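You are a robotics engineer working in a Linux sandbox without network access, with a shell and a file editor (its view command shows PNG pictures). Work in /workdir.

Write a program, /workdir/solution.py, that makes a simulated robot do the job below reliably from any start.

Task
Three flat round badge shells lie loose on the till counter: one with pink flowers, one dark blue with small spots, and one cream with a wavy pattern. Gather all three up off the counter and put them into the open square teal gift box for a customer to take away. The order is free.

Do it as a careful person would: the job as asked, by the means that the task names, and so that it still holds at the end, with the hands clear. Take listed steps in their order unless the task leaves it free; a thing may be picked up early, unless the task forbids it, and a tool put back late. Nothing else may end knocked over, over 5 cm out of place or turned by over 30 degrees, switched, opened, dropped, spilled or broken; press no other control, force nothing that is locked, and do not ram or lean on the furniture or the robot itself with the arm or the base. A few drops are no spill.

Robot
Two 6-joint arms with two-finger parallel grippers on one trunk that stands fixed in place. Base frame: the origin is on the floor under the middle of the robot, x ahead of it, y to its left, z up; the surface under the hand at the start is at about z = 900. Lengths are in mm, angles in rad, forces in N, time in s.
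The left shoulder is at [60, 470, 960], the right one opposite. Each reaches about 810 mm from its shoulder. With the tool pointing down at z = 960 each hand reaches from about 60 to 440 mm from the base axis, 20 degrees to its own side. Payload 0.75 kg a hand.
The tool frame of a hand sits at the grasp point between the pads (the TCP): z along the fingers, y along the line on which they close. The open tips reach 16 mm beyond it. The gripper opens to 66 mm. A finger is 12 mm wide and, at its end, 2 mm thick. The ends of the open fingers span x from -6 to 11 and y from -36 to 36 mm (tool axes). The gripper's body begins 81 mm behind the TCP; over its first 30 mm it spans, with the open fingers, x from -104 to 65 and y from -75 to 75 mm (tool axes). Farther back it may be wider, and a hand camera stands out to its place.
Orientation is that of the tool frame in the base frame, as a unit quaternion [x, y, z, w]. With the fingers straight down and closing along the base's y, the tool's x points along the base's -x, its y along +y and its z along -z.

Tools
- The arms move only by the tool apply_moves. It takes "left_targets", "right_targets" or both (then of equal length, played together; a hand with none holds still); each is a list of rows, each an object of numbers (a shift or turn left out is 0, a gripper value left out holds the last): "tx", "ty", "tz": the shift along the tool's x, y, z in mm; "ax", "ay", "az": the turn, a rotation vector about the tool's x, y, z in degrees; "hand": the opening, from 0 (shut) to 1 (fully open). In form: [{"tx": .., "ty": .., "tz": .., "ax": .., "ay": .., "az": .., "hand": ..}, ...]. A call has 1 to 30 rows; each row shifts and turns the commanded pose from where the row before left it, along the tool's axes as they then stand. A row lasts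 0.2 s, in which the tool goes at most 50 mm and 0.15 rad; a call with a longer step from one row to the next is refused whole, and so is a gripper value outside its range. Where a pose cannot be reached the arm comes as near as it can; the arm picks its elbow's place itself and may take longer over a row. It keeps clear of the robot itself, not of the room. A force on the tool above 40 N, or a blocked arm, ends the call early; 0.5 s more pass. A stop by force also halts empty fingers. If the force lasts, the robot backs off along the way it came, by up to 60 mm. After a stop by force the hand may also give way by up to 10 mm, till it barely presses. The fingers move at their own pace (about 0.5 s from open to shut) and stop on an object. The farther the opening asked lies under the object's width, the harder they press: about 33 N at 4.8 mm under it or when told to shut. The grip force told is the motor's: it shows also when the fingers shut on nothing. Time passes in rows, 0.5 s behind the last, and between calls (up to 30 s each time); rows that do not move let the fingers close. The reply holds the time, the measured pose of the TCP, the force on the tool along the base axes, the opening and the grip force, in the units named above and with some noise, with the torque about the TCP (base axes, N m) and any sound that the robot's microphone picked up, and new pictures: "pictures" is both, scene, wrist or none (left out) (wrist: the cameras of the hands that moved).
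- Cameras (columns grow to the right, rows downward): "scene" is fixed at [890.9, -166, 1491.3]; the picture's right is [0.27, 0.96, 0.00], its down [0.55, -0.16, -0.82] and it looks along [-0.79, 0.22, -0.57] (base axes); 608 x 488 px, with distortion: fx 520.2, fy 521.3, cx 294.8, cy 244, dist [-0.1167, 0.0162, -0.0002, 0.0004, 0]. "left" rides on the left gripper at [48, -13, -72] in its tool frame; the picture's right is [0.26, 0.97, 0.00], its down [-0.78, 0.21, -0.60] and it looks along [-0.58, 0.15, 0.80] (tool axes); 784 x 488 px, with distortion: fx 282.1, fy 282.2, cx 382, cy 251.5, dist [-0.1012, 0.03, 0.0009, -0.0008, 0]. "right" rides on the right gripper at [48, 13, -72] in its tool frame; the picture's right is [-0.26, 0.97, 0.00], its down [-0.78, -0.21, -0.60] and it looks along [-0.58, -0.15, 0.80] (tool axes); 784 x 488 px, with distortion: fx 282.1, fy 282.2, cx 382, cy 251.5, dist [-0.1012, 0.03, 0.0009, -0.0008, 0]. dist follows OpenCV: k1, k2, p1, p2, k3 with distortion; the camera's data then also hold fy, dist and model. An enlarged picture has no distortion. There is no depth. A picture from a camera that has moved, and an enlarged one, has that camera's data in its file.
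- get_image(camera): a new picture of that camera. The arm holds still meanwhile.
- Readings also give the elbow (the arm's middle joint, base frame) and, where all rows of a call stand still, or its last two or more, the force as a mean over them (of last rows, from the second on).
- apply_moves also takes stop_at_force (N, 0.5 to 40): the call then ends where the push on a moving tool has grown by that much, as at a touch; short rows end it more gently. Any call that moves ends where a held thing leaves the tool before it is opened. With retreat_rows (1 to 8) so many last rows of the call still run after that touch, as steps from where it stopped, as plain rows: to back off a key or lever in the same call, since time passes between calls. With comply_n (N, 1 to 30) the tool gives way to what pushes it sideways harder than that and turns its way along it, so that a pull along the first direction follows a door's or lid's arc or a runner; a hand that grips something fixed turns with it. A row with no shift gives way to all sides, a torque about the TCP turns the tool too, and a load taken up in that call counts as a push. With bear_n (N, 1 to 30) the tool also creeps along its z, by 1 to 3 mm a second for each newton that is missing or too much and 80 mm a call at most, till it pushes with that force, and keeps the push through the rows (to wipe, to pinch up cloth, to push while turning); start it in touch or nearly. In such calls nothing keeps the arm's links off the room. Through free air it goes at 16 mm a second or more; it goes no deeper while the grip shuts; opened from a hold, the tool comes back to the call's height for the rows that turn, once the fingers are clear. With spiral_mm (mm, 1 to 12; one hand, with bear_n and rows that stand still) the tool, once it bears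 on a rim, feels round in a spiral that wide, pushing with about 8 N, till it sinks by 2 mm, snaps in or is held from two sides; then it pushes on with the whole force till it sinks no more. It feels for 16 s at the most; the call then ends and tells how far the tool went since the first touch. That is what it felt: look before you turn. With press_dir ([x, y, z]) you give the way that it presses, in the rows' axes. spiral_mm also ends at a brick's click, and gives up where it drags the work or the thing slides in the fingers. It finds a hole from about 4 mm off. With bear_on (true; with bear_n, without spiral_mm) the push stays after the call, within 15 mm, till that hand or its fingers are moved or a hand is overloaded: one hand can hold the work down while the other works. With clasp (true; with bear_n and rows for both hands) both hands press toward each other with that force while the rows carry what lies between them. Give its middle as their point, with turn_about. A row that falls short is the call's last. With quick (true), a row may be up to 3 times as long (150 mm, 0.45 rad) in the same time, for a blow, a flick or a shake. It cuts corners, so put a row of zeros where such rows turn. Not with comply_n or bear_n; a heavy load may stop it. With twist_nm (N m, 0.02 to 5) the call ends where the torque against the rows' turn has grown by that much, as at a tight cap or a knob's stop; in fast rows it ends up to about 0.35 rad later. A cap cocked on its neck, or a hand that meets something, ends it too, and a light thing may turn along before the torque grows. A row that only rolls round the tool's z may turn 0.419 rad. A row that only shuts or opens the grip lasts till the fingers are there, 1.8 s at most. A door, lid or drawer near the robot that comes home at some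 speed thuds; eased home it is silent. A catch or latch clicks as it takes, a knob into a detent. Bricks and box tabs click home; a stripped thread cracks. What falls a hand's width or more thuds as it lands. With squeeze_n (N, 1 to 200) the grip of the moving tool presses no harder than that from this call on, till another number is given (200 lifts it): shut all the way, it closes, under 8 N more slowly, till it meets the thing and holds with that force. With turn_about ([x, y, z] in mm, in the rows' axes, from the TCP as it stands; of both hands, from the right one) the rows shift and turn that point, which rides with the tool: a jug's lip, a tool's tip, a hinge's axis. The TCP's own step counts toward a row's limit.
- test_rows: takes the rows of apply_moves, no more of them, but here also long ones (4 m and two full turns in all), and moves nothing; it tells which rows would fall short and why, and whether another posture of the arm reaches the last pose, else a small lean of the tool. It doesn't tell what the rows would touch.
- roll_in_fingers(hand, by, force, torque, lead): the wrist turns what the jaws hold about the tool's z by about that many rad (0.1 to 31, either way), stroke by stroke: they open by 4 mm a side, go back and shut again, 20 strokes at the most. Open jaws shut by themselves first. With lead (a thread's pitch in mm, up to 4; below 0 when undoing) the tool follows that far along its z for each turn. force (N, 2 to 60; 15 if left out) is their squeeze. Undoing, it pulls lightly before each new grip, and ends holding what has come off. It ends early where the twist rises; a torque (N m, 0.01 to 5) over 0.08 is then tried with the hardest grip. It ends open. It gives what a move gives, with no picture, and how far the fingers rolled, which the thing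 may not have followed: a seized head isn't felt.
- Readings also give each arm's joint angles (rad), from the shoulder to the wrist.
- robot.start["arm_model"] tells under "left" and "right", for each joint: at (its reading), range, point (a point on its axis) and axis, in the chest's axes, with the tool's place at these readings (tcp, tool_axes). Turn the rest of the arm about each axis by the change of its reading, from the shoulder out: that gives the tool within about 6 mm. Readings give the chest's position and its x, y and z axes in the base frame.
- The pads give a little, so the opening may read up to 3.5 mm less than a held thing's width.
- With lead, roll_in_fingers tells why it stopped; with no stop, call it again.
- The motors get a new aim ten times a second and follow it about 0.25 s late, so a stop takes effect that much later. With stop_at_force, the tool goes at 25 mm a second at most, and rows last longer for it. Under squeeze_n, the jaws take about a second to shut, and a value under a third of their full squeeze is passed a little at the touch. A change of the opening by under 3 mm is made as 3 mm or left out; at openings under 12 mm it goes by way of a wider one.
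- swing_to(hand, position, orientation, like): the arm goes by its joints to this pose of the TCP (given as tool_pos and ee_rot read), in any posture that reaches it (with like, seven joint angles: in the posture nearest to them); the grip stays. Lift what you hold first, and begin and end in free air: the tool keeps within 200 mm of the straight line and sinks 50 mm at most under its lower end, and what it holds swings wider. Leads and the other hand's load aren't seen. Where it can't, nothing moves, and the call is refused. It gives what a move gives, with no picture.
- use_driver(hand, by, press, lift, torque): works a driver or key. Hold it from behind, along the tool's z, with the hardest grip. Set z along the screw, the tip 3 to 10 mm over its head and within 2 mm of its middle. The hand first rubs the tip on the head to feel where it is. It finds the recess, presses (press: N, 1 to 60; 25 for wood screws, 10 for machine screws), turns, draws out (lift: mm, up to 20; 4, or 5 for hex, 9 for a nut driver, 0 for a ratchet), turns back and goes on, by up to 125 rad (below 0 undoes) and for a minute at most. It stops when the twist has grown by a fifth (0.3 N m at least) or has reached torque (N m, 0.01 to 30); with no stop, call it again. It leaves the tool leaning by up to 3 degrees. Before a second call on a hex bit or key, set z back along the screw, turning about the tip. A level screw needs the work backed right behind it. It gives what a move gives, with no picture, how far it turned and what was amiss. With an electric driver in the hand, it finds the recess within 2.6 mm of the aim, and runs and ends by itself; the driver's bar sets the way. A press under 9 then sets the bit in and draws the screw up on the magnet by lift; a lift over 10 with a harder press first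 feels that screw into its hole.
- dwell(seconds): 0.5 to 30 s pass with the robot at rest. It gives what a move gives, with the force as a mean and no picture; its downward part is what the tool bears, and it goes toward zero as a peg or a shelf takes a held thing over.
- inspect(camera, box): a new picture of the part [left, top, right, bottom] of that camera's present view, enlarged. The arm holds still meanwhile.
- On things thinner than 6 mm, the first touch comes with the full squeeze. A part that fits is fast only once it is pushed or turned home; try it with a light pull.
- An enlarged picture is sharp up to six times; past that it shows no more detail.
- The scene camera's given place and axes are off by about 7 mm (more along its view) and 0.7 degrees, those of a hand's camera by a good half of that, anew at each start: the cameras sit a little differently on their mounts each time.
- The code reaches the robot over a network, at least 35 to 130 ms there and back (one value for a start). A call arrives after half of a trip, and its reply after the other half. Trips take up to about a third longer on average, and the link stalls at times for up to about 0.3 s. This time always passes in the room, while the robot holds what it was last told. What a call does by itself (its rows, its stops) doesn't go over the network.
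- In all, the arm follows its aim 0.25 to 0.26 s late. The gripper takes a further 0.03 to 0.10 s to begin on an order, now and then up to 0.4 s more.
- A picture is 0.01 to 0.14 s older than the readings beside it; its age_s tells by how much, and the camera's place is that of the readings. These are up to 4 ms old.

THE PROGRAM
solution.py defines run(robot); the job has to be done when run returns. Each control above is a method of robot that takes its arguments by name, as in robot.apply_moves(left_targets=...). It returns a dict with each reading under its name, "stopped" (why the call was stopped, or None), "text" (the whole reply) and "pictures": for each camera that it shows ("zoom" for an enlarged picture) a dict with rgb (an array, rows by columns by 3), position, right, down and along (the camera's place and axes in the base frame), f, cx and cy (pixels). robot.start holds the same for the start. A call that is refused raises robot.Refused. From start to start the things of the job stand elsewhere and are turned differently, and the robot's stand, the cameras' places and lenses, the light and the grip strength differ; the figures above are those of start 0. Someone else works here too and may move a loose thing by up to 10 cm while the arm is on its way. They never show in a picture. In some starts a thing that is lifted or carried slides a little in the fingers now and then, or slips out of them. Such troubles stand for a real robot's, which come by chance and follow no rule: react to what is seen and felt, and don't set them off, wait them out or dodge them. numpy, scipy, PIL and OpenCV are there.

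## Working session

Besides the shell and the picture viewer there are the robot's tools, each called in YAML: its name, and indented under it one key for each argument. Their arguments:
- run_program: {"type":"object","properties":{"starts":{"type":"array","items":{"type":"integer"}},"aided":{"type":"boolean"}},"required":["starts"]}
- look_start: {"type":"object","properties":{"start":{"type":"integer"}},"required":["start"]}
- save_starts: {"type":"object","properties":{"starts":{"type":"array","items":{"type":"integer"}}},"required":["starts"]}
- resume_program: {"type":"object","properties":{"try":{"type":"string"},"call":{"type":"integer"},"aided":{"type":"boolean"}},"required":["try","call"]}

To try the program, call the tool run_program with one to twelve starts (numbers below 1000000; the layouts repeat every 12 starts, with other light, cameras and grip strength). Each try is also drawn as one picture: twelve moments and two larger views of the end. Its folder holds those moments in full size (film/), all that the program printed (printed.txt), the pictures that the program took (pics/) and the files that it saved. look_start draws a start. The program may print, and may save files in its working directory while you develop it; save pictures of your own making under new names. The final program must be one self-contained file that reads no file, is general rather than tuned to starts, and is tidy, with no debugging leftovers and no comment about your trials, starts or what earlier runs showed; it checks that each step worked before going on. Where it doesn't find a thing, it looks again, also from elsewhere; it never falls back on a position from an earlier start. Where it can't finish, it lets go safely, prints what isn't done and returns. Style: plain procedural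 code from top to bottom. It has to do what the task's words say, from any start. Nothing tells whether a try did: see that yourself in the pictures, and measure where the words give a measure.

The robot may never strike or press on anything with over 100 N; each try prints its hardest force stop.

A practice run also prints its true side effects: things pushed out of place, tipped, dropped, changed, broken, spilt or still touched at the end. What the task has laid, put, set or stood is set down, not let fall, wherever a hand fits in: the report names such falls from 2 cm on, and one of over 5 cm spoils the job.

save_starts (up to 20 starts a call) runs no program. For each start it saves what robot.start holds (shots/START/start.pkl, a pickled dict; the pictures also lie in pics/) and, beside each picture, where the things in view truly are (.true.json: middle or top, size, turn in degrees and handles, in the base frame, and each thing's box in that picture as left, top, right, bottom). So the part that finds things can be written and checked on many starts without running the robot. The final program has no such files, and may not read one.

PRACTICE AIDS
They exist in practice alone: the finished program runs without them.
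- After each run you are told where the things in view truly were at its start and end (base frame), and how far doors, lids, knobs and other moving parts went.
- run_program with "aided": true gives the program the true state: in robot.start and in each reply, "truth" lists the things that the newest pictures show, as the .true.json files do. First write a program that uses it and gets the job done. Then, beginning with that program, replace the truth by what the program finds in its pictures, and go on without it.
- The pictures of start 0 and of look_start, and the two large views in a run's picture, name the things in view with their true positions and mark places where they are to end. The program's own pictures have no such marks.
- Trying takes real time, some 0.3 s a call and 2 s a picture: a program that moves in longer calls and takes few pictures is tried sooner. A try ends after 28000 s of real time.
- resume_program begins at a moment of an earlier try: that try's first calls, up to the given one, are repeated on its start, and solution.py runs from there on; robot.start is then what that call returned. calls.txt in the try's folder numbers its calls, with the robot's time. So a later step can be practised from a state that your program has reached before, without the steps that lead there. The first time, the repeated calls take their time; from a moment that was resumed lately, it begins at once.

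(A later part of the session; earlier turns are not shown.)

run_program:
  starts: [224,225,226,227,228,229,230,231,232,233,234,235]
  aided: false

```text
start 224: the program ran to its end; ended at 255 s after 97 calls; force stops 0; side effects: badge was dropped, not set down; picture: runs/020_start224/film.png
truly, at the start (base frame, mm): badge blank middle [291.0, 23.0, 903.0], turned -7.0 degrees; open gift box middle [326.0, -140.0, 940.0], turned -154.0 degrees; badge blank middle [410.0, 27.0, 903.0], turned 179.0 degrees; badge blank middle [470.0, 40.0, 903.0], turned -90.0 degrees; paper carrier bag middle [380.0, -320.0, 1016.0]; order card middle [300.0, 260.0, 900.0], turned -90.0 degrees; receipt printer lid middle [545.0, 205.0, 1004.0], turned to -0.0 degrees (shut 0.0, open 95.0); receipt printer middle [493.0, 170.0, 939.0], turned -90.0 degrees; pen middle [520.0, -200.0, 905.0], turned -78.0 degrees; gift card middle [287.0, 420.0, 930.0], turned -90.0 degrees; gift card middle [264.0, 420.0, 930.0], turned -90.0 degrees; gift card holder middle [275.0, 420.0, 911.0], turned -90.0 degrees; card terminal middle [430.0, 420.0, 935.0], turned -90.0 degrees; till roll middle [650.0, 0.0, 928.0], turned -90.0 degrees
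truly, at the end (base frame, mm): open gift box middle [326.0, -140.0, 940.0], turned -154.0 degrees; badge blank middle [361.0, -120.0, 907.0], turned 174.0 degrees; badge blank middle [295.0, -157.0, 907.0], turned -85.0 degrees; paper carrier bag middle [380.0, -320.0, 1016.0]; gift card middle [264.0, 420.0, 930.0], turned -90.0 degrees; gift card middle [287.0, 420.0, 930.0], turned -90.0 degrees; gift card holder middle [275.0, 420.0, 911.0], turned -90.0 degrees; order card middle [300.0, 260.0, 900.0], turned -90.0 degrees; card terminal middle [430.0, 420.0, 935.0], turned -90.0 degrees
truly, parts that move: receipt printer lid turns from 0 (shut) to 95 (open) degrees: -0 at the start, -0 to -0 on the way, -0 at the end; till rolls drawer slides from 0 (shut) to 390 (open) mm: 0 at the start, 0 to 0 on the way, 0 at the end; string drawer slides from 0 (shut) to 390 (open) mm: 0 at the start, 0 to 0 on the way, 0 at the end
Not done: only 2 of the three badge shells are known to be boxed.
Seen outside of the gift box: none

start 225: the program ran to its end; ended at 234 s after 91 calls; force stops 0; side effects: none; picture: runs/020_start225/film.png
truly, at the start (base frame, mm): badge blank middle [262.0, 178.0, 903.0], turned -89.0 degrees; open gift box middle [339.0, -99.0, 940.0], turned 10.0 degrees; badge blank middle [390.0, 60.0, 903.0], turned -90.0 degrees; badge blank middle [470.0, 40.0, 903.0], turned -90.0 degrees; order card middle [300.0, 260.0, 900.0], turned -90.0 degrees; receipt printer lid middle [545.0, 205.0, 1004.0], turned to -0.0 degrees (shut 0.0, open 95.0); paper carrier bag middle [380.0, -320.0, 1016.0]; gift card middle [287.0, 420.0, 930.0], turned -90.0 degrees; gift card middle [264.0, 420.0, 930.0], turned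 -90.0 degrees; receipt printer middle [493.0, 170.0, 939.0], turned -90.0 degrees; gift card holder middle [275.0, 420.0, 911.0], turned -90.0 degrees; card terminal middle [430.0, 420.0, 935.0], turned -90.0 degrees; pen middle [520.0, -200.0, 905.0], turned -78.0 degrees
truly, at the end (base frame, mm): badge blank middle [374.0, -90.0, 907.0], turned -151.0 degrees; open gift box middle [339.0, -99.0, 940.0], turned 10.0 degrees; badge blank middle [304.0, -106.0, 907.0], turned -146.0 degrees; badge blank middle [340.0, -79.0, 914.0], turned -173.0 degrees; paper carrier bag middle [380.0, -320.0, 1016.0]; order card middle [300.0, 260.0, 900.0], turned -90.0 degrees; receipt printer lid middle [545.0, 205.0, 1004.0], turned to -0.0 degrees (shut 0.0, open 95.0); gift card middle [264.0, 420.0, 930.0], turned -90.0 degrees; gift card middle [287.0, 420.0, 930.0], turned -90.0 degrees; receipt printer middle [493.0, 170.0, 939.0], turned -90.0 degrees; gift card holder middle [275.0, 420.0, 911.0], turned -90.0 degrees; pen middle [520.0, -200.0, 905.0], turned -78.0 degrees; card terminal middle [430.0, 420.0, 935.0], turned -90.0 degrees
truly, parts that move: receipt printer lid turns from 0 (shut) to 95 (open) degrees: -0 at the start, -0 to -0 on the way, -0 at the end; till rolls drawer slides from 0 (shut) to 390 (open) mm: 0 at the start, 0 to 0 on the way, 0 at the end; string drawer slides from 0 (shut) to 390 (open) mm: 0 at the start, 0 to 0 on the way, 0 at the end
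All three badge shells lie in the gift box.

start 226: the program ran to its end; ended at 193 s after 76 calls; force stops 0; side effects: none; picture: runs/020_start226/film.png
truly, at the start (base frame, mm): badge blank middle [355.0, 175.0, 903.0], turned 17.0 degrees; open gift box middle [358.0, -78.0, 940.0], turned 98.0 degrees; badge blank middle [440.0, 110.0, 903.0], turned -90.0 degrees; badge blank middle [520.0, 90.0, 903.0], turned -90.0 degrees; paper carrier bag middle [430.0, -270.0, 1016.0]; order card middle [350.0, 310.0, 900.0], turned -90.0 degrees; receipt printer lid middle [595.0, 255.0, 1004.0], turned to -0.0 degrees (shut 0.0, open 95.0); gift card middle [314.0, 470.0, 930.0], turned -90.0 degrees; gift card middle [336.0, 470.0, 930.0], turned -90.0 degrees; receipt printer middle [543.0, 220.0, 939.0], turned -90.0 degrees; gift card holder middle [325.0, 470.0, 911.0], turned -90.0 degrees
truly, at the end (base frame, mm): badge blank middle [391.0, -76.0, 907.0], turned -37.0 degrees; open gift box middle [360.0, -80.0, 940.0], turned 98.0 degrees; badge blank middle [353.0, -50.0, 912.0], turned -127.0 degrees; badge blank middle [364.0, -120.0, 911.0], turned 179.0 degrees; paper carrier bag middle [430.0, -270.0, 1016.0]; order card middle [350.0, 310.0, 900.0], turned -90.0 degrees; receipt printer lid middle [595.0, 255.0, 1004.0], turned to -0.0 degrees (shut 0.0, open 95.0); gift card middle [314.0, 470.0, 930.0], turned -90.0 degrees; gift card middle [336.0, 470.0, 930.0], turned -90.0 degrees; pen middle [570.0, -150.0, 905.0], turned -78.0 degrees; gift card holder middle [325.0, 470.0, 911.0], turned -90.0 degrees; receipt printer middle [543.0, 220.0, 939.0], turned -90.0 degrees
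truly, parts that move: receipt printer lid turns from 0 (shut) to 95 (open) degrees: -0 at the start, -0 to -0 on the way, -0 at the end; till rolls drawer slides from 0 (shut) to 390 (open) mm: 0 at the start, 0 to 0 on the way, 0 at the end; string drawer slides from 0 (shut) to 390 (open) mm: 0 at the start, 0 to 0 on the way, 0 at the end
All three badge shells lie in the gift box.

start 227: the program ran to its end; ended at 226 s after 92 calls; force stops 0; side effects: none; picture: runs/020_start227/film.png
truly, at the start (base frame, mm): badge blank middle [298.0, 49.0, 903.0], turned 115.0 degrees; open gift box middle [314.0, -200.0, 940.0], turned 179.0 degrees; badge blank middle [390.0, 10.0, 903.0], turned -90.0 degrees; badge blank middle [470.0, -10.0, 903.0], turned -90.0 degrees; till cash key middle [350.0, 650.0, 1046.0], slid to -0.0 (shut 0.0, open 5.0); gift card middle [287.0, 370.0, 930.0], turned -90.0 degrees; gift card middle [264.0, 370.0, 930.0], turned -90.0 degrees; till no sale key middle [445.0, 650.0, 1046.0], slid to -0.0 (shut 0.0, open 5.0); gift card holder middle [275.0, 370.0, 911.0], turned -90.0 degrees; till card key middle [350.0, 720.0, 1046.0], slid to -0.0 (shut 0.0, open 5.0); card terminal middle [430.0, 370.0, 935.0], turned -90.0 degrees; paper carrier bag middle [380.0, -370.0, 1016.0]; till void key middle [445.0, 720.0, 1046.0], slid to -0.0 (shut 0.0, open 5.0); till three key middle [373.0, 797.0, 1046.0], slid to -0.0 (shut 0.0, open 5.0); till six key middle [409.0, 797.0, 1046.0], slid to -0.0 (shut 0.0, open 5.0); till add key middle [337.0, 814.0, 1046.0], slid to -0.0 (shut 0.0, open 5.0)
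truly, at the end (base frame, mm): badge blank middle [327.0, -160.0, 907.0], turned 159.0 degrees; open gift box middle [315.0, -200.0, 940.0], turned 179.0 degrees; badge blank middle [370.0, -148.0, 912.0], turned 42.0 degrees; badge blank middle [338.0, -200.0, 912.0], turned 102.0 degrees; order card middle [300.0, 210.0, 900.0], turned -90.0 degrees; receipt printer lid middle [545.0, 155.0, 1004.0], turned to -0.0 degrees (shut 0.0, open 95.0); paper carrier bag middle [380.0, -370.0, 1016.0]; gift card middle [264.0, 370.0, 930.0], turned -90.0 degrees; gift card middle [287.0, 370.0, 930.0], turned -90.0 degrees; gift card holder middle [275.0, 370.0, 911.0], turned -90.0 degrees; receipt printer middle [493.0, 120.0, 939.0], turned -90.0 degrees; card terminal middle [430.0, 370.0, 935.0], turned -90.0 degrees; pen middle [520.0, -250.0, 905.0], turned -78.0 degrees
truly, parts that move: till cash key slides from 0 (shut) to 5 (open) mm: -0 at the start, -0 to -0 on the way, -0 at the end; till no sale key slides from 0 (shut) to 5 (open) mm: -0 at the start, -0 to -0 on the way, -0 at the end; till card key slides from 0 (shut) to 5 (open) mm: -0 at the start, -0 to -0 on the way, -0 at the end; till void key slides from 0 (shut) to 5 (open) mm: -0 at the start, -0 to -0 on the way, -0 at the end; till three key slides from 0 (shut) to 5 (open) mm: -0 at the start, -0 to -0 on the way, -0 at the end; till six key slides from 0 (shut) to 5 (open) mm: -0 at the start, -0 to -0 on the way, -0 at the end; till add key slides from 0 (shut) to 5 (open) mm: -0 at the start, -0 to -0 on the way, -0 at the end; receipt printer lid turns from 0 (shut) to 95 (open) degrees: -0 at the start, -0 to -0 on the way, -0 at the end
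All three badge shells lie in the gift box.

start 228: the program ran to its end; ended at 183 s after 69 calls; force stops 0; side effects: none; picture: runs/020_start228/film.png
truly, at the start (base frame, mm): badge blank middle [287.0, 71.0, 903.0], turned 157.0 degrees; open gift box middle [325.0, -92.0, 940.0], turned 11.0 degrees; badge blank middle [390.0, 60.0, 903.0], turned -90.0 degrees; badge blank middle [470.0, 40.0, 903.0], turned -90.0 degrees; paper carrier bag middle [380.0, -320.0, 1016.0]; order card middle [300.0, 260.0, 900.0], turned -90.0 degrees; receipt printer lid middle [545.0, 205.0, 1004.0], turned to -0.0 degrees (shut 0.0, open 95.0); pen middle [520.0, -200.0, 905.0], turned -78.0 degrees; receipt printer middle [493.0, 170.0, 939.0], turned -90.0 degrees; gift card middle [264.0, 420.0, 930.0], turned -90.0 degrees; gift card middle [287.0, 420.0, 930.0], turned -90.0 degrees; gift card holder middle [275.0, 420.0, 911.0], turned -90.0 degrees; card terminal middle [430.0, 420.0, 935.0], turned -90.0 degrees
truly, at the end (base frame, mm): badge blank middle [357.0, -86.0, 907.0], turned 99.0 degrees; open gift box middle [325.0, -92.0, 940.0], turned 11.0 degrees; badge blank middle [317.0, -62.0, 912.0], turned -103.0 degrees; badge blank middle [335.0, -143.0, 907.0], turned -69.0 degrees; paper carrier bag middle [380.0, -320.0, 1016.0]; order card middle [300.0, 260.0, 900.0], turned -90.0 degrees; receipt printer lid middle [545.0, 205.0, 1004.0], turned to -0.0 degrees (shut 0.0, open 95.0); gift card middle [264.0, 420.0, 930.0], turned -90.0 degrees; gift card middle [287.0, 420.0, 930.0], turned -90.0 degrees; receipt printer middle [493.0, 170.0, 939.0], turned -90.0 degrees; gift card holder middle [275.0, 420.0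, 911.0], turned -90.0 degrees; pen middle [520.0, -200.0, 905.0], turned -78.0 degrees; card terminal middle [430.0, 420.0, 935.0], turned -90.0 degrees
truly, parts that move: receipt printer lid turns from 0 (shut) to 95 (open) degrees: -0 at the start, -0 to -0 on the way, -0 at the end; till rolls drawer slides from 0 (shut) to 390 (open) mm: 0 at the start, 0 to 0 on the way, 0 at the end; till cash key slides from 0 (shut) to 5 (open) mm: -0 at the start, -0 to -0 on the way, -0 at the end; string drawer slides from 0 (shut) to 390 (open) mm: 0 at the start, 0 to 0 on the way, 0 at the end
All three badge shells lie in the gift box.

start 229: the program ran to its end; ended at 208 s after 84 calls; force stops 0; side effects: none; picture: runs/020_start229/film.png
truly, at the start (base frame, mm): badge blank middle [315.0, 184.0, 904.0], turned 0.0 degrees; open gift box middle [348.0, -162.0, 940.0], turned 87.0 degrees; badge blank middle [390.0, 60.0, 903.0], turned -90.0 degrees; badge blank middle [470.0, 40.0, 903.0], turned -90.0 degrees; order card middle [300.0, 260.0, 900.0], turned -90.0 degrees; receipt printer lid middle [545.0, 205.0, 1004.0], turned to -0.0 degrees (shut 0.0, open 95.0); paper carrier bag middle [380.0, -321.0, 1016.0]; gift card middle [287.0, 420.0, 930.0], turned -90.0 degrees; gift card middle [264.0, 420.0, 930.0], turned -90.0 degrees; receipt printer middle [493.0, 170.0, 939.0], turned -90.0 degrees; gift card holder middle [275.0, 420.0, 911.0], turned -90.0 degrees; pen middle [520.0, -200.0, 905.0], turned -78.0 degrees; card terminal middle [430.0, 420.0, 935.0], turned -90.0 degrees; till roll middle [650.0, 0.0, 928.0], turned -90.0 degrees
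truly, at the end (base frame, mm): badge blank middle [319.0, -158.0, 912.0], turned -105.0 degrees; open gift box middle [348.0, -161.0, 940.0], turned 87.0 degrees; badge blank middle [351.0, -128.0, 907.0], turned -66.0 degrees; badge blank middle [382.0, -165.0, 912.0], turned -123.0 degrees; paper carrier bag middle [380.0, -321.0, 1016.0]; order card middle [300.0, 258.0, 900.0], turned -90.0 degrees; receipt printer lid middle [545.0, 205.0, 1004.0], turned to -0.0 degrees (shut 0.0, open 95.0); gift card middle [264.0, 420.0, 930.0], turned -90.0 degrees; gift card middle [287.0, 420.0, 930.0], turned -90.0 degrees; receipt printer middle [493.0, 170.0, 939.0], turned -90.0 degrees; gift card holder middle [275.0, 420.0, 911.0], turned -90.0 degrees; pen middle [520.0, -200.0, 905.0], turned -78.0 degrees; card terminal middle [430.0, 420.0, 935.0], turned -90.0 degrees
truly, parts that move: receipt printer lid turns from 0 (shut) to 95 (open) degrees: -0 at the start, -0 to -0 on the way, -0 at the end; till rolls drawer slides from 0 (shut) to 390 (open) mm: 0 at the start, 0 to 0 on the way, 0 at the end; string drawer slides from 0 (shut) to 390 (open) mm: 0 at the start, 0 to 0 on the way, 0 at the end
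All three badge shells lie in the gift box.

start 230: the program ran to its end; ended at 182 s after 74 calls; force stops 0; side effects: none; picture: runs/020_start230/film.png
truly, at the start (base frame, mm): badge blank middle [302.0, 124.0, 903.0], turned 176.0 degrees; open gift box middle [353.0, -146.0, 940.0], turned -171.0 degrees; badge blank middle [390.0, 60.0, 903.0], turned -90.0 degrees; badge blank middle [472.0, -1.0, 903.0], turned 168.0 degrees; paper carrier bag middle [380.0, -320.0, 1016.0]; order card middle [300.0, 260.0, 900.0], turned -90.0 degrees; receipt printer lid middle [545.0, 205.0, 1004.0], turned to -0.0 degrees (shut 0.0, open 95.0); gift card middle [264.0, 420.0, 930.0], turned -90.0 degrees; gift card middle [287.0, 420.0, 930.0], turned -90.0 degrees; pen middle [520.0, -200.0, 905.0], turned -78.0 degrees; receipt printer middle [493.0, 170.0, 939.0], turned -90.0 degrees; gift card holder middle [275.0, 420.0, 911.0], turned -90.0 degrees; card terminal middle [430.0, 420.0, 935.0], turned -90.0 degrees
truly, at the end (base frame, mm): badge blank middle [387.0, -143.0, 912.0], turned 117.0 degrees; open gift box middle [353.0, -146.0, 940.0], turned -171.0 degrees; badge blank middle [349.0, -114.0, 907.0], turned -50.0 degrees; badge blank middle [317.0, -151.0, 912.0], turned 125.0 degrees; paper carrier bag middle [380.0, -320.0, 1016.0]; order card middle [300.0, 260.0, 900.0], turned -90.0 degrees; receipt printer lid middle [545.0, 205.0, 1004.0], turned to -0.0 degrees (shut 0.0, open 95.0); gift card middle [264.0, 420.0, 930.0], turned -90.0 degrees; gift card middle [287.0, 420.0, 930.0], turned -90.0 degrees; receipt printer middle [493.0, 170.0, 939.0], turned -90.0 degrees; gift card holder middle [275.0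, 420.0, 911.0], turned -90.0 degrees; pen middle [520.0, -200.0, 905.0], turned -78.0 degrees; card terminal middle [430.0, 420.0, 935.0], turned -90.0 degrees
truly, parts that move: receipt printer lid turns from 0 (shut) to 95 (open) degrees: -0 at the start, -0 to -0 on the way, -0 at the end; till rolls drawer slides from 0 (shut) to 390 (open) mm: 0 at the start, 0 to 0 on the way, 0 at the end; string drawer slides from 0 (shut) to 390 (open) mm: 0 at the start, 0 to 0 on the way, 0 at the end
All three badge shells lie in the gift box.

start 231: the program ran to its end; ended at 133 s after 58 calls; force stops 0; side effects: none; picture: runs/020_start231/film.png
truly, at the start (base frame, mm): badge blank middle [327.0, 61.0, 903.0], turned -43.0 degrees; open gift box middle [395.0, -184.0, 940.0], turned -138.0 degrees; badge blank middle [440.0, 10.0, 903.0], turned -90.0 degrees; badge blank middle [520.0, -10.0, 903.0], turned -90.0 degrees; till cash key middle [400.0, 650.0, 1046.0], slid to -0.0 (shut 0.0, open 5.0); gift card middle [314.0, 370.0, 930.0], turned -90.0 degrees; gift card middle [336.0, 370.0, 930.0], turned -90.0 degrees; gift card holder middle [325.0, 370.0, 911.0], turned -90.0 degrees; till no sale key middle [495.0, 650.0, 1046.0], slid to -0.0 (shut 0.0, open 5.0); till card key middle [400.0, 720.0, 1046.0], slid to -0.0 (shut 0.0, open 5.0); card terminal middle [480.0, 370.0, 935.0], turned -90.0 degrees; paper carrier bag middle [430.0, -370.0, 1016.0]; till void key middle [495.0, 720.0, 1046.0], slid to -0.0 (shut 0.0, open 5.0); order card middle [350.0, 210.0, 900.0], turned -90.0 degrees; till add key middle [387.0, 814.0, 1046.0], slid to -0.0 (shut 0.0, open 5.0); till cash drawer middle [422.0, 750.0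, 938.0], slid to 0.0 (shut 0.0, open 260.0)
truly, at the end (base frame, mm): badge blank middle [422.0, -160.0, 907.0], turned -72.0 degrees; open gift box middle [395.0, -184.0, 940.0], turned -138.0 degrees; badge blank middle [370.0, -209.0, 907.0], turned -100.0 degrees; badge blank middle [412.0, -172.0, 914.0], turned -93.0 degrees; order card middle [350.0, 210.0, 900.0], turned -90.0 degrees; gift card middle [314.0, 370.0, 930.0], turned -90.0 degrees; gift card middle [336.0, 370.0, 930.0], turned -90.0 degrees; paper carrier bag middle [430.0, -370.0, 1016.0]; gift card holder middle [325.0, 370.0, 911.0], turned -90.0 degrees; receipt printer lid middle [595.0, 155.0, 1004.0], turned to -0.0 degrees (shut 0.0, open 95.0); card terminal middle [480.0, 370.0, 935.0], turned -90.0 degrees; receipt printer middle [543.0, 120.0, 939.0], turned -90.0 degrees
truly, parts that move: till cash key slides from 0 (shut) to 5 (open) mm: -0 at the start, -0 to -0 on the way, -0 at the end; till no sale key slides from 0 (shut) to 5 (open) mm: -0 at the start, -0 to -0 on the way, -0 at the end; till card key slides from 0 (shut) to 5 (open) mm: -0 at the start, -0 to -0 on the way, -0 at the end; till void key slides from 0 (shut) to 5 (open) mm: -0 at the start, -0 to -0 on the way, -0 at the end; till add key slides from 0 (shut) to 5 (open) mm: -0 at the start, -0 to -0 on the way, -0 at the end; till cash drawer slides from 0 (shut) to 260 (open) mm: 0 at the start, 0 to 0 on the way, 0 at the end; receipt printer lid turns from 0 (shut) to 95 (open) degrees: -0 at the start, -0 to -0 on the way, -0 at the end; till rolls drawer slides from 0 (shut) to 390 (open) mm: 0 at the start, 0 to 0 on the way, 0 at the end
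All three badge shells lie in the gift box.

start 232: the program ran to its end; ended at 131 s after 58 calls; force stops 0; side effects: none; picture: runs/020_start232/film.png
truly, at the start (base frame, mm): badge blank middle [267.0, 74.0, 903.0], turned 164.0 degrees; open gift box middle [323.0, -131.0, 940.0], turned -24.0 degrees; badge blank middle [390.0, 60.0, 903.0], turned -90.0 degrees; badge blank middle [470.0, 40.0, 903.0], turned -90.0 degrees; paper carrier bag middle [380.0, -320.0, 1016.0]; order card middle [300.0, 260.0, 900.0], turned -90.0 degrees; receipt printer lid middle [545.0, 205.0, 1004.0], turned to -0.0 degrees (shut 0.0, open 95.0); pen middle [520.0, -200.0, 905.0], turned -78.0 degrees; receipt printer middle [493.0, 170.0, 939.0], turned -90.0 degrees; gift card middle [264.0, 420.0, 930.0], turned -90.0 degrees; gift card middle [287.0, 420.0, 930.0], turned -90.0 degrees; gift card holder middle [275.0, 420.0, 911.0], turned -90.0 degrees; card terminal middle [430.0, 420.0, 935.0], turned -90.0 degrees
truly, at the end (base frame, mm): badge blank middle [336.0, -95.0, 907.0], turned 162.0 degrees; open gift box middle [323.0, -129.0, 940.0], turned -24.0 degrees; badge blank middle [309.0, -153.0, 907.0], turned -84.0 degrees; badge blank middle [354.0, -141.0, 913.0], turned -141.0 degrees; paper carrier bag middle [380.0, -320.0, 1016.0]; order card middle [300.0, 260.0, 900.0], turned -90.0 degrees; receipt printer lid middle [545.0, 205.0, 1004.0], turned to -0.0 degrees (shut 0.0, open 95.0); gift card middle [264.0, 420.0, 930.0], turned -90.0 degrees; gift card middle [287.0, 420.0, 930.0], turned -90.0 degrees; receipt printer middle [493.0, 170.0, 939.0], turned -90.0 degrees; gift card holder middle [275.0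, 420.0, 911.0], turned -90.0 degrees; pen middle [520.0, -200.0, 905.0], turned -78.0 degrees; card terminal middle [430.0, 420.0, 935.0], turned -90.0 degrees
truly, parts that move: receipt printer lid turns from 0 (shut) to 95 (open) degrees: -0 at the start, -0 to -0 on the way, -0 at the end; till rolls drawer slides from 0 (shut) to 390 (open) mm: 0 at the start, 0 to 0 on the way, 0 at the end; string drawer slides from 0 (shut) to 390 (open) mm: 0 at the start, 0 to 0 on the way, 0 at the end
All three badge shells lie in the gift box.

start 233: the program ran to its end; ended at 175 s after 69 calls; force stops 0; side effects: none; picture: runs/020_start233/film.png
truly, at the start (base frame, mm): badge blank middle [336.0, -12.0, 903.0], turned -54.0 degrees; open gift box middle [368.0, -165.0, 940.0], turned 4.0 degrees; badge blank middle [302.0, 174.0, 903.0], turned -95.0 degrees; badge blank middle [477.0, 15.0, 903.0], turned -138.0 degrees; paper carrier bag middle [380.0, -320.0, 1016.0]; order card middle [300.0, 260.0, 900.0], turned -90.0 degrees; receipt printer lid middle [545.0, 205.0, 1004.0], turned to -0.0 degrees (shut 0.0, open 95.0); pen middle [520.0, -200.0, 905.0], turned -78.0 degrees; gift card middle [264.0, 420.0, 930.0], turned -90.0 degrees; gift card middle [287.0, 420.0, 930.0], turned -90.0 degrees; receipt printer middle [493.0, 170.0, 939.0], turned -90.0 degrees; gift card holder middle [275.0, 420.0, 911.0], turned -90.0 degrees; card terminal middle [430.0, 420.0, 935.0], turned -90.0 degrees
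truly, at the end (base frame, mm): badge blank middle [366.0, -128.0, 907.0], turned -18.0 degrees; open gift box middle [368.0, -165.0, 940.0], turned 4.0 degrees; badge blank middle [333.0, -167.0, 911.0], turned -147.0 degrees; badge blank middle [382.0, -165.0, 915.0], turned -136.0 degrees; paper carrier bag middle [380.0, -320.0, 1016.0]; order card middle [300.0, 260.0, 900.0], turned -90.0 degrees; receipt printer lid middle [545.0, 205.0, 1004.0], turned to -0.0 degrees (shut 0.0, open 95.0); gift card middle [264.0, 420.0, 930.0], turned -90.0 degrees; gift card middle [287.0, 420.0, 930.0], turned -90.0 degrees; receipt printer middle [493.0, 170.0, 939.0], turned -90.0 degrees; pen middle [520.0, -200.0, 905.0], turned -78.0 degrees; gift card holder middle [275.0, 420.0, 911.0], turned -90.0 degrees; card terminal middle [430.0, 420.0, 935.0], turned -90.0 degrees
truly, parts that move: receipt printer lid turns from 0 (shut) to 95 (open) degrees: -0 at the start, -0 to -0 on the way, -0 at the end; till rolls drawer slides from 0 (shut) to 390 (open) mm: 0 at the start, 0 to 0 on the way, 0 at the end; string drawer slides from 0 (shut) to 390 (open) mm: 0 at the start, 0 to 0 on the way, 0 at the end
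All three badge shells lie in the gift box.

start 234: the program ran to its end; ended at 134 s after 58 calls; force stops 0; side effects: none; picture: runs/020_start234/film.png
truly, at the start (base frame, mm): badge blank middle [352.0, -15.0, 903.0], turned 8.0 degrees; open gift box middle [299.0, -154.0, 940.0], turned -94.0 degrees; badge blank middle [390.0, 60.0, 903.0], turned -90.0 degrees; badge blank middle [473.0, -52.0, 903.0], turned 110.0 degrees; paper carrier bag middle [380.0, -320.0, 1016.0]; order card middle [300.0, 260.0, 900.0], turned -90.0 degrees; receipt printer lid middle [545.0, 205.0, 1004.0], turned to -0.0 degrees (shut 0.0, open 95.0); pen middle [520.0, -200.0, 905.0], turned -78.0 degrees; receipt printer middle [493.0, 170.0, 939.0], turned -90.0 degrees; gift card middle [286.0, 420.0, 930.0], turned -90.0 degrees; gift card middle [264.0, 420.0, 930.0], turned -90.0 degrees; gift card holder middle [275.0, 420.0, 911.0], turned -90.0 degrees; card terminal middle [430.0, 420.0, 935.0], turned -90.0 degrees
truly, at the end (base frame, mm): badge blank middle [294.0, -179.0, 914.0], turned 29.0 degrees; open gift box middle [299.0, -154.0, 940.0], turned -94.0 degrees; badge blank middle [297.0, -116.0, 907.0], turned -61.0 degrees; badge blank middle [332.0, -159.0, 912.0], turned 99.0 degrees; order card middle [300.0, 260.0, 900.0], turned -90.0 degrees; paper carrier bag middle [380.0, -320.0, 1016.0]; receipt printer lid middle [545.0, 205.0, 1004.0], turned to -0.0 degrees (shut 0.0, open 95.0); gift card middle [264.0, 420.0, 930.0], turned -90.0 degrees; gift card middle [286.0, 420.0, 930.0], turned -90.0 degrees; receipt printer middle [493.0, 170.0, 939.0], turned -90.0 degrees; gift card holder middle [275.0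, 420.0, 911.0], turned -90.0 degrees; pen middle [520.0, -200.0, 905.0], turned -78.0 degrees; card terminal middle [430.0, 420.0, 935.0], turned -90.0 degrees
truly, parts that move: receipt printer lid turns from 0 (shut) to 95 (open) degrees: -0 at the start, -0 to -0 on the way, -0 at the end; till cash key slides from 0 (shut) to 5 (open) mm: -0 at the start, -0 to -0 on the way, -0 at the end; till rolls drawer slides from 0 (shut) to 390 (open) mm: 0 at the start, 0 to 0 on the way, 0 at the end; string drawer slides from 0 (shut) to 390 (open) mm: 0 at the start, 0 to 0 on the way, 0 at the end
All three badge shells lie in the gift box.

start 235: the program ran to its end; ended at 203 s after 84 calls; force stops 0; side effects: none; picture: runs/020_start235/film.png
truly, at the start (base frame, mm): badge blank middle [265.0, 136.0, 903.0], turned 126.0 degrees; open gift box middle [343.0, -135.0, 940.0], turned 2.0 degrees; badge blank middle [393.0, 24.0, 903.0], turned -78.0 degrees; badge blank middle [470.0, 40.0, 903.0], turned -90.0 degrees; paper carrier bag middle [380.0, -320.0, 1016.0]; order card middle [300.0, 260.0, 900.0], turned -90.0 degrees; receipt printer lid middle [545.0, 205.0, 1004.0], turned to -0.0 degrees (shut 0.0, open 95.0); receipt printer middle [493.0, 170.0, 939.0], turned -90.0 degrees; pen middle [520.0, -200.0, 905.0], turned -78.0 degrees; gift card middle [287.0, 420.0, 930.0], turned -90.0 degrees; gift card middle [264.0, 420.0, 930.0], turned -90.0 degrees; gift card holder middle [275.0, 420.0, 911.0], turned -90.0 degrees; card terminal middle [430.0, 420.0, 935.0], turned -90.0 degrees
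truly, at the end (base frame, mm): badge blank middle [337.0, -98.0, 907.0], turned 154.0 degrees; open gift box middle [340.0, -136.0, 940.0], turned 3.0 degrees; badge blank middle [379.0, -135.0, 911.0], turned -133.0 degrees; badge blank middle [309.0, -139.0, 911.0], turned -126.0 degrees; paper carrier bag middle [380.0, -320.0, 1016.0]; order card middle [300.0, 260.0, 900.0], turned -90.0 degrees; receipt printer lid middle [545.0, 205.0, 1004.0], turned to -0.0 degrees (shut 0.0, open 95.0); gift card middle [264.0, 420.0, 930.0], turned -90.0 degrees; gift card middle [287.0, 420.0, 930.0], turned -90.0 degrees; receipt printer middle [493.0, 170.0, 939.0], turned -90.0 degrees; gift card holder middle [275.0, 420.0, 911.0], turned -90.0 degrees; pen middle [520.0, -200.0, 905.0], turned -78.0 degrees; card terminal middle [430.0, 420.0, 935.0], turned -90.0 degrees
truly, parts that move: receipt printer lid turns from 0 (shut) to 95 (open) degrees: -0 at the start, -0 to -0 on the way, -0 at the end; till rolls drawer slides from 0 (shut) to 390 (open) mm: 0 at the start, 0 to 0 on the way, 0 at the end; string drawer slides from 0 (shut) to 390 (open) mm: 0 at the start, 0 to 0 on the way, 0 at the end
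All three badge shells lie in the gift box.
```

View /workdir/runs/020_start224/film.png

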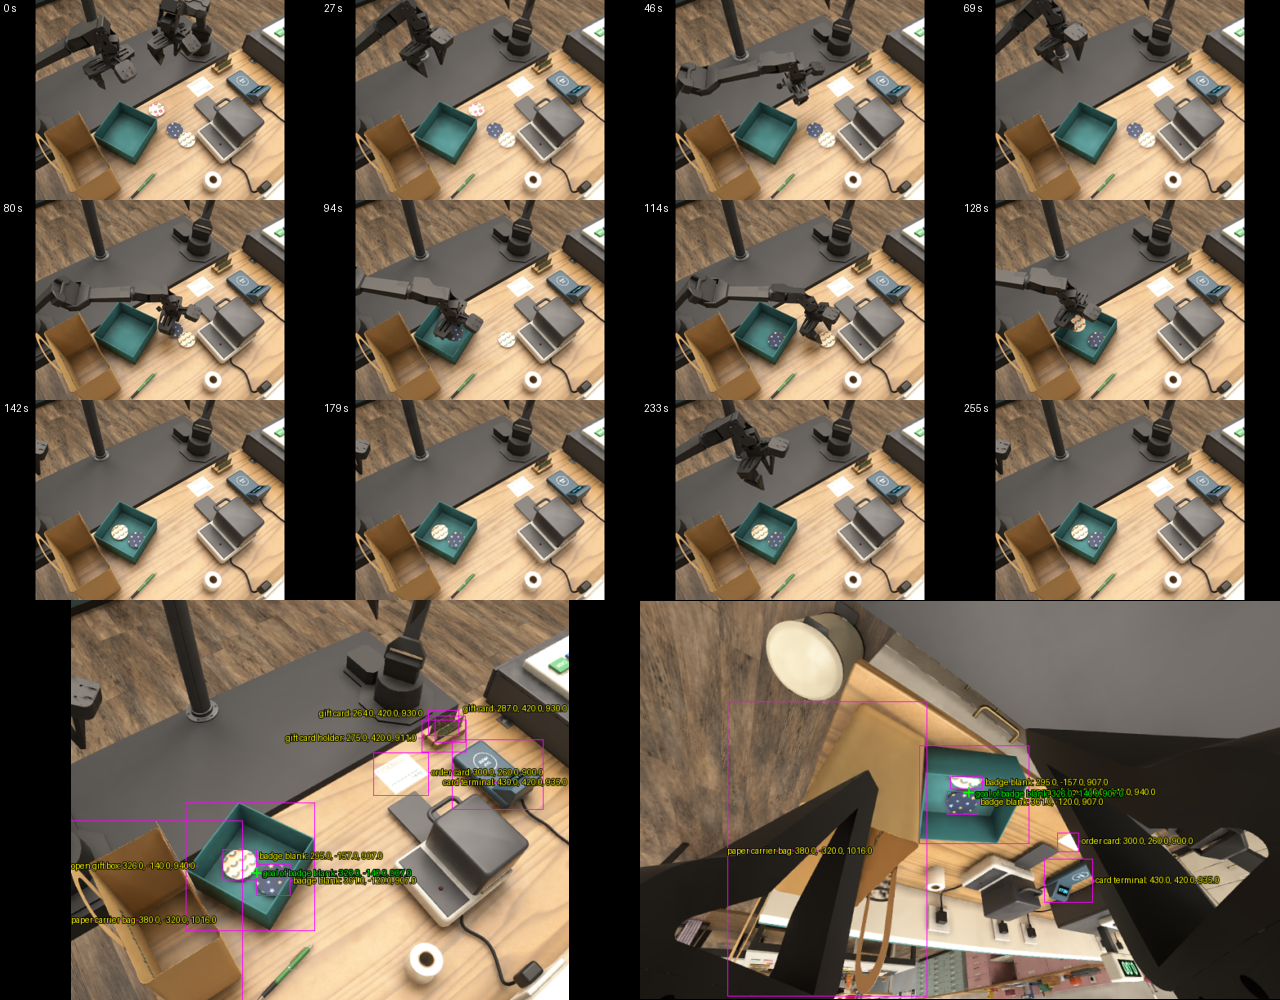

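```bash
cd /workdir
cat > sheets.py <<'E'
import sys,glob,os
from PIL import Image, ImageDraw
def sheet(run,starts,out,cols=16,w=120):
    rows=[]
    for s in starts:
        fs=sorted(f for f in glob.glob(f'runs/{run}_start{s}/pics/*.png') if 'scene' not in f and '000_' not in f)
        ims=[]
        for f in fs:
            im=Image.open(f).convert('RGB').crop((130,0,650,400)).resize((w,int(400*w/520)))
            d=ImageDraw.Draw(im); d.rectangle((0,0,60,11),fill=(0,0,0)); d.text((2,0),f'{s} '+os.path.basename(f)[:5],fill=(255,255,0))
            ims.append(im)
        while len(ims)%cols: ims.append(Image.new('RGB',ims[0].size))
        rows+=ims
    h=rows[0].height
    S=Image.new('RGB',(cols*w,len(rows)//cols*h))
    for k,i in enumerate(rows): S.paste(i,((k%cols)*w,(k//cols)*h))
    S.save(out); print(out,S.size)
if __name__=='__main__': sheet(sys.argv[1],sys.argv[3:],sys.argv[2])
E
python3 -c "
from sheets import sheet
sheet('020',[224],'chk/w224.png',10,190)"; cut -d' ' -f1,2 runs/020_start224/calls.txt | tr '\n' ';'
```

```text
chk/w224.png (1900, 730)
1 0.8;2 1.6;3 5.1;4 8.4;5 9.2;6 11.9;7 12.7;8 16.2;9 17.0;10 27.2;11 30.4;12 33.4;13 35.8;14 38.1;15 40.4;16 42.6;17 45.1;18 46.5;19 48.8;20 53.8;21 54.6;22 57.4;23 58.1;24 61.1;25 61.9;26 69.2;27 72.5;28 75.3;29 77.6;30 79.7;31 81.8;32 83.9;33 86.5;34 90.0;35 91.8;36 93.7;37 95.6;38 97.4;39 98.6;40 101.2;41 106.3;42 109.3;43 111.5;44 113.6;45 115.6;46 117.6;47 120.1;48 124.1;49 125.9;50 127.6;51 129.4;52 131.1;53 132.3;54 134.7;55 140.9;56 141.7;57 144.5;58 145.3;59 148.3;60 149.0;61 155.3;62 158.5;63 159.3;64 162.9;65 163.6;66 167.1;67 167.8;68 175.6;69 179.2;70 180.0;71 184.2;72 184.9;73 187.3;74 188.1;75 195.2;76 197.6;77 198.3;78 201.1;79 201.9;80 204.9;81 205.7;82 213.1;83 216.3;84 217.1;85 220.7;86 221.5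;87 224.9;88 225.7;89 232.6;90 236.2;91 237.0;92 241.2;93 242.0;94 244.4;95 245.1;96 252.9;97 255.4;
```

View /workdir/chk/w224.png

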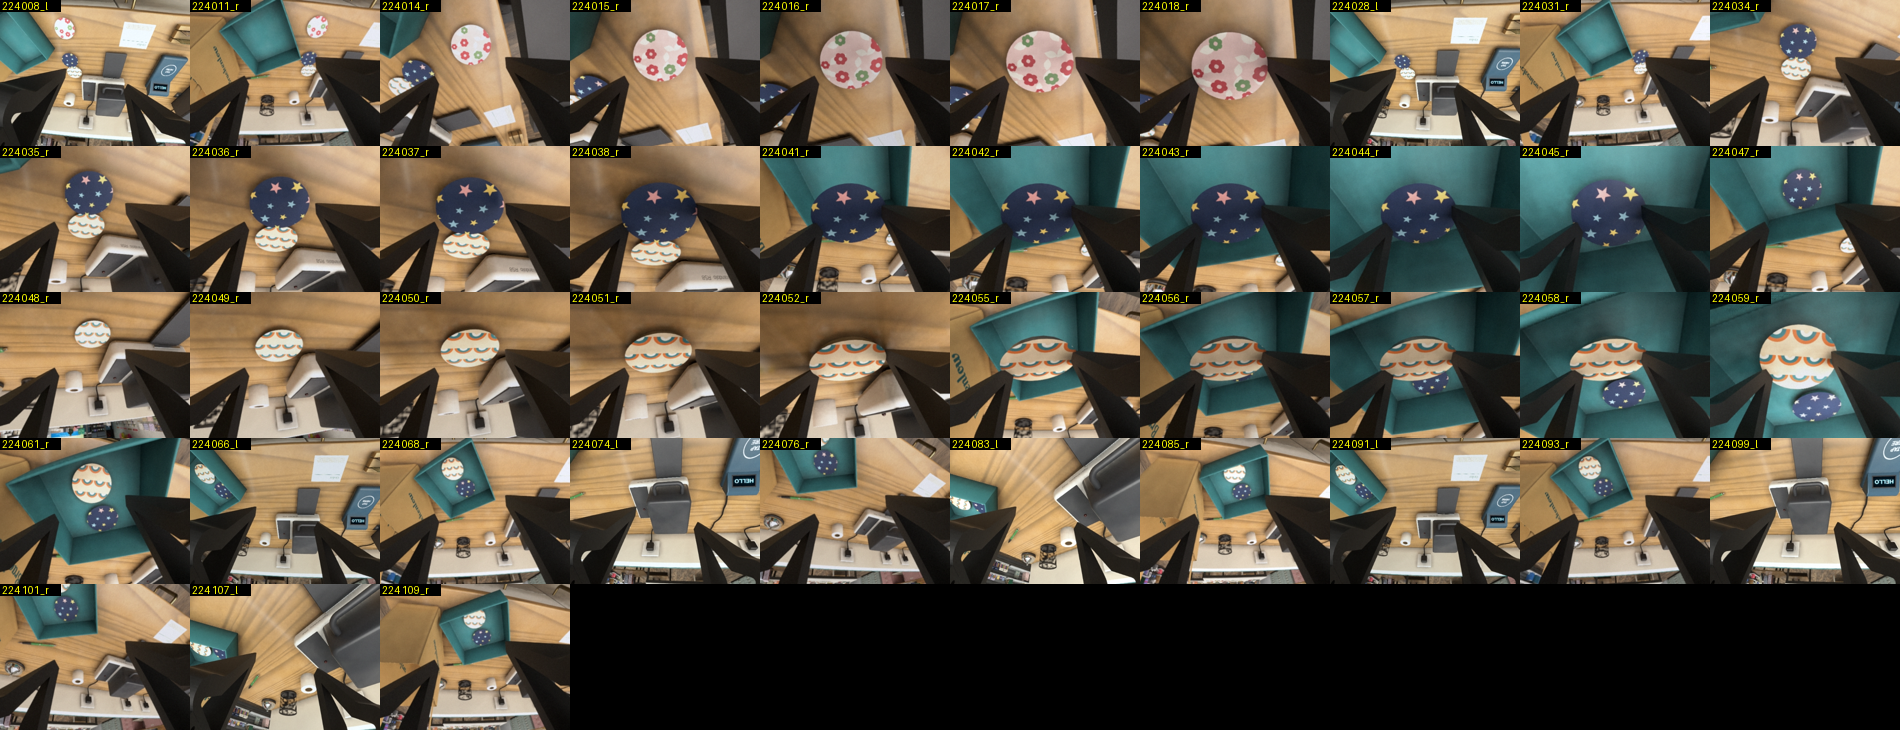

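```bash
cd /workdir && ls runs/020_start224/film && python3 - <<'E'
from PIL import Image, ImageDraw
import glob
fs=sorted(glob.glob('runs/020_start224/film/*'))
items=[('runs/020_start224/pics/018_scene.png',(150,120,450,360)),(fs[2],None),('runs/020_start224/pics/026_scene.png',(150,120,450,360)),('runs/020_start224/pics/018_right.png',(192,0,592,320)),('runs/020_start224/pics/031_right.png',(100,0,500,320)),('runs/020_start224/pics/076_right.png',(250,0,650,320))]
S=Image.new('RGB',(3*560,2*448))
for k,(f,b) in enumerate(items):
    im=Image.open(f).convert('RGB')
    if b is None:
        s=im.width/608; b=tuple(int(v*s) for v in (150,120,450,360))
    im=im.crop(b).resize((560,448),Image.LANCZOS)
    d=ImageDraw.Draw(im); d.rectangle((0,0,260,12),fill=(0,0,0)); d.text((2,0),f[13:],fill=(255,255,0))
    S.paste(im,((k%3)*560,(k//3)*448))
S.save('chk/z224.png')
E
sed -n '/^def raised/,/^def room_at/p;/^def posture_cost/,/^def level_load/p;/^def plan_route/,/^def rows_between/p' solution.py
```

```text
00_0s.png
01_27s.png
02_46s.png
03_69s.png
04_80s.png
05_94s.png
06_114s.png
07_128s.png
08_142s.png
09_179s.png
10_233s.png
11_255s.png
def raised(arm, aim, rise):
    """The aim backed off, and drawn in where the reach asks; below zero, pressed down."""
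    if rise <= 0:
        return aim + [0, 0, rise, 0, 0]
    aim = backed(aim, rise)
    while rise > 30 and span_of(arm, aim) > LONGEST_SPAN - 1:
        aim[:3] -= 2 * unit(wrist_reach(arm["name"], *pose_to_read(arm, aim)) * [1, 1, 0.1])
    return aim


def line(start, end, size=22.0):
    """Aims in even steps from behind the start up to the end."""
    count = int(max(np.linalg.norm(end[:3] - start[:3]) / size,
                    np.linalg.norm(end[3:] - start[3:]) / size * 200)) + 1
    return list(np.linspace(start, end, count + 1)[1:])


def low_aim(point, heading, lean):
    """The aim at which the fingertips just touch the surface, their lowest part at this point."""
    offset = [7 * lean * abs(lean), 0, 5 * abs(np.sin(lean))]
    return np.r_[point + turn("z", heading) @ offset, heading, lean]


def grip_aim(badge, heading, lean):
    return low_aim([badge[0], badge[1], COUNTER], heading, lean)


def room_at(places, arm, aim, load=None):
def posture_cost(arm, aim):
    """What a posture costs before any obstacle is looked at."""
    if not can_reach(arm, aim):
        return np.inf
    span = max(span_of(arm, aim), span_of(arm, backed(aim, HOVER)) - 10)
    return (12 * abs(aim[4]) + 60 * max(0, aim[4] - EASY_LEAN) + 3 * joints_for(arm, aim)[5] ** 2
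            + max(0, span - EASY_SPAN) / 3)


def room_cost(cell, arm, aim, load):
    """What it costs to come down on this aim near the tall things and the other badges."""
    places, room = cell["places"], np.inf
    for rise in np.linspace(0, HOVER, 5):
        step = raised(arm, aim, rise)
        room = min(room, room_at(places, arm, step, load))
        if room < 1.5 or not can_reach(arm, step):
            return np.inf
    pos, rot = tool_pose(aim)
    tips = np.array([[x, y, TIP[2]] for x in (-4, 7) for y in (-36, 36)]) @ rot.T + pos
    gap = min([np.linalg.norm(tips[:, :2] - badge[:2], axis=1).min() - SHELL_RADIUS
               for badge in [places[kind] for kind in loose(places)] + boxed_points(cell)
               if np.linalg.norm(badge[:2] - aim[:2]) > 6 and badge[2] > aim[2]], default=np.inf)
    return (max(0, 18 - room) ** 2 / 10 + 2 * max(0, 9 - room) ** 2
            + np.clip(10 - gap, 0, 16) ** 2 / 5)


def screened(places, arm, aim, badge):
    """Whether the tall things hide too much of a badge from the hand's camera at this aim."""
    pos, rot = tool_pose(aim)
    rim = ring_pieces(np.r_[badge[:2], COUNTER + FACE_HEIGHT], FACE_RADIUS, count=30)[:, 0]
    return hidden(places, pos + rot @ EYES[arm["name"]], rim).mean() > 0.42


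def sight_cost(cell, arm, grip):
    """What it costs to lose sight of the badge on the way down to a grip."""
    return sum(cost for rise, cost in ((HOVER, np.inf), (50, 40), (26, 10), (13, 5))
               if screened(cell["places"], arm, raised(arm, grip, rise), grip))


def cheapest(cell, arm, choices, load=None):
    """The cheapest of these (cost, aim) pairs, with posture, room and sight counted in."""
    choices = [(cost + posture_cost(arm, aim), aim) for cost, aim in choices]
    best = (np.inf, None)
    for cost, aim in sorted(choices, key=lambda choice: choice[0]):
        if cost >= best[0]:
            break
        cost += room_cost(cell, arm, aim, load)
        if cost < best[0] and load is None:
            cost += sight_cost(cell, arm, aim)
        if cost < best[0]:
            best = (cost, aim)
    return best


def plan_grip(cell, arm, point):
    """The best way to take a badge at this point; ways that have failed cost more."""
    choices = []
    for swing, lean in itertools.product(np.radians(np.arange(-165, 166, 7.5)),
                                         np.radians(np.arange(-10, 46, 5))):
        aim = grip_aim(point, outward(arm, point) + swing, lean)
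        tried = sum(np.linalg.norm(old[:2] - aim[:2]) < 12 and abs(old[3] - aim[3]) < 0.3
                    for old in arm["failed"])
        choices.append((8 * tried, aim))
    return cheapest(cell, arm, choices)


def level_load(lean):
def plan_route(places, arm, end, load):
    """A low, short way from the arm's aim to another that keeps well clear of the tall things."""
    start, routes = arm["aim"], []
    for height in (0, 1025, 1045, 1070, 1110, 1160):
        a, b = [raised(arm, aim, max(0, height - aim[2])) for aim in (start, end)]
        midway = (a + b) / 2
        inward = midway - 50 * np.r_[unit(midway[:2] - SHOULDERS[arm["name"]][:2]), 0, 0, 0]
        for via in (midway, inward, np.r_[midway[:3], a[3:]], np.r_[midway[:3], b[3:]]):
            routes.append([start, a, via, b, end])
    best = (np.inf, None)
    for corners in routes + [[start, LOOKOUTS[0][arm["name"]], end]]:
        legs = [line(a, b) for a, b in zip(corners, corners[1:]) if np.any(a != b)]
        route = sum(legs, []) or [end]
        cost = len(route) / 3 + max(aim[2] for aim in route) / 20
        if cost < best[0]:
            rooms = [room_at(places, arm, aim, load) if can_reach(arm, aim) else -10
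                     for aim in route]
            cost += np.sum(np.maximum(0, 30 - np.array(rooms)) ** 3) / 1000
        if cost < best[0]:
            best = (cost, route)
    return best[1]


# ---------------------------------------------------------------- moving

def rows_between(a, b):
```

View /workdir/chk/z224.png

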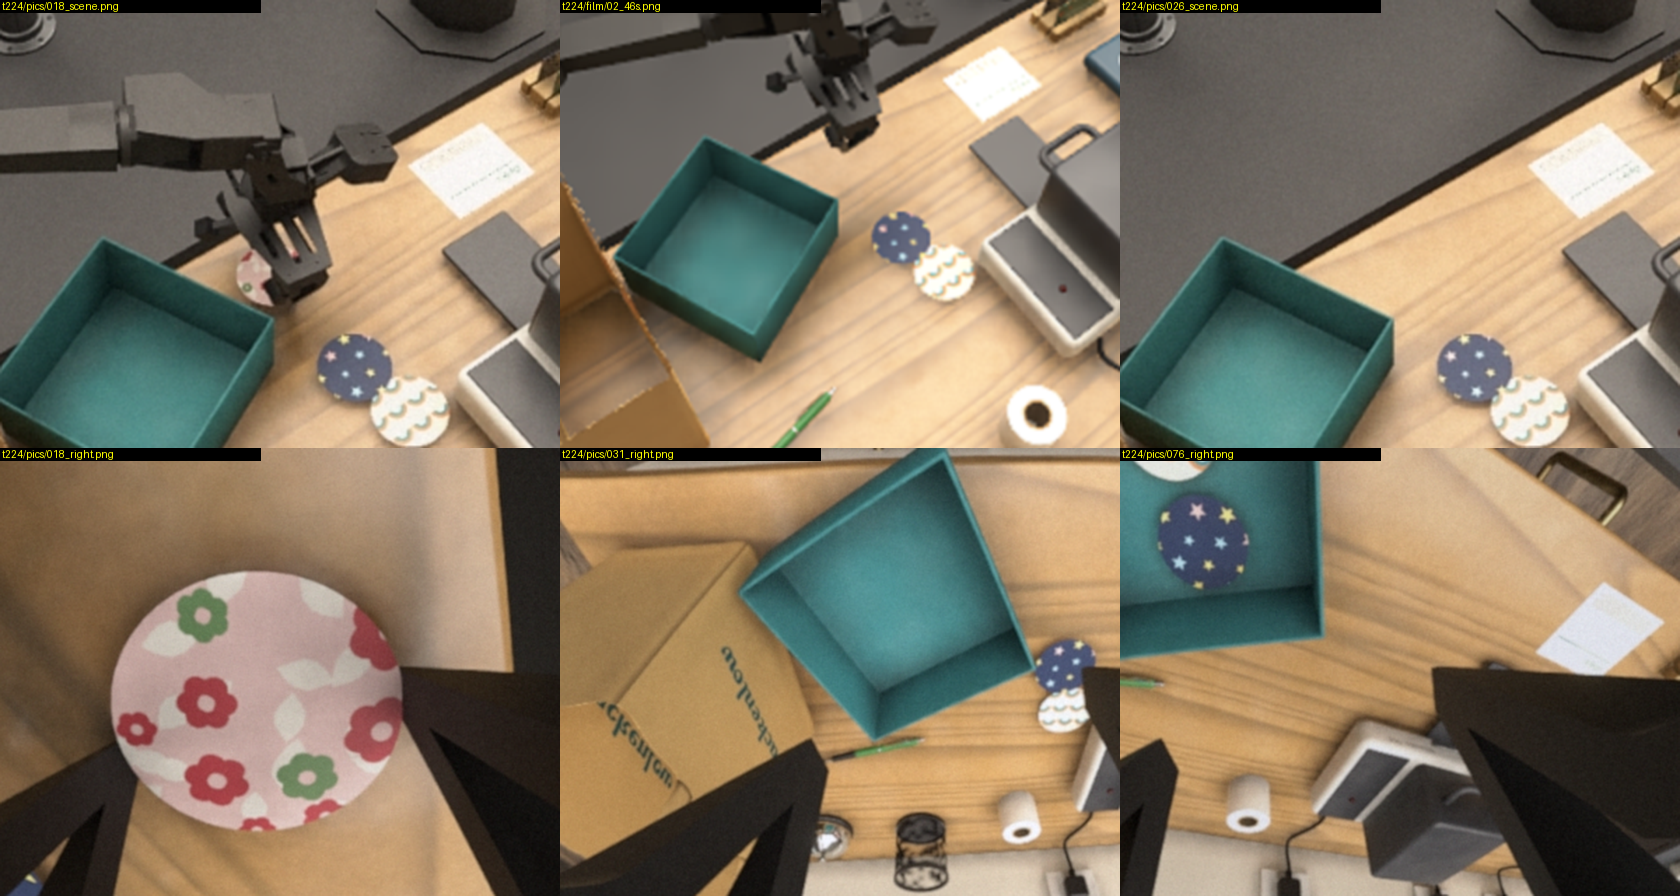

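```bash
cd /workdir && cat > exp021.py <<'E'
import numpy as np
SQUEEZE = None
def show(tag, r):
    print(tag, "t", r["time"], "pos", r["right_tool_pos"], "open", r["right_opening"], "grip", r["right_grip_force"], "stopped", r["stopped"])
def run(robot):
    opt = {} if SQUEEZE is None else dict(squeeze_n=SQUEEZE)
    r = robot.apply_moves(right_targets=[{"hand": 0.0}, {}], **opt); show("shut", r)
    r = robot.apply_moves(right_targets=[{"tz": -13.0}] * 8 + [{}], pictures="both"); show("lift", r)
    if not r["stopped"]:
        r = robot.apply_moves(right_targets=[{"tz": 13.0}] * 8 + [{}], pictures="both"); show("down", r)
    r = robot.apply_moves(right_targets=[{"hand": 1.0}, {}, {"tz": -30.0}, {"tz": -30.0}, {}], pictures="both"); show("open", r)
E
cp exp021.py solution.py
```

```text
(no output)
```

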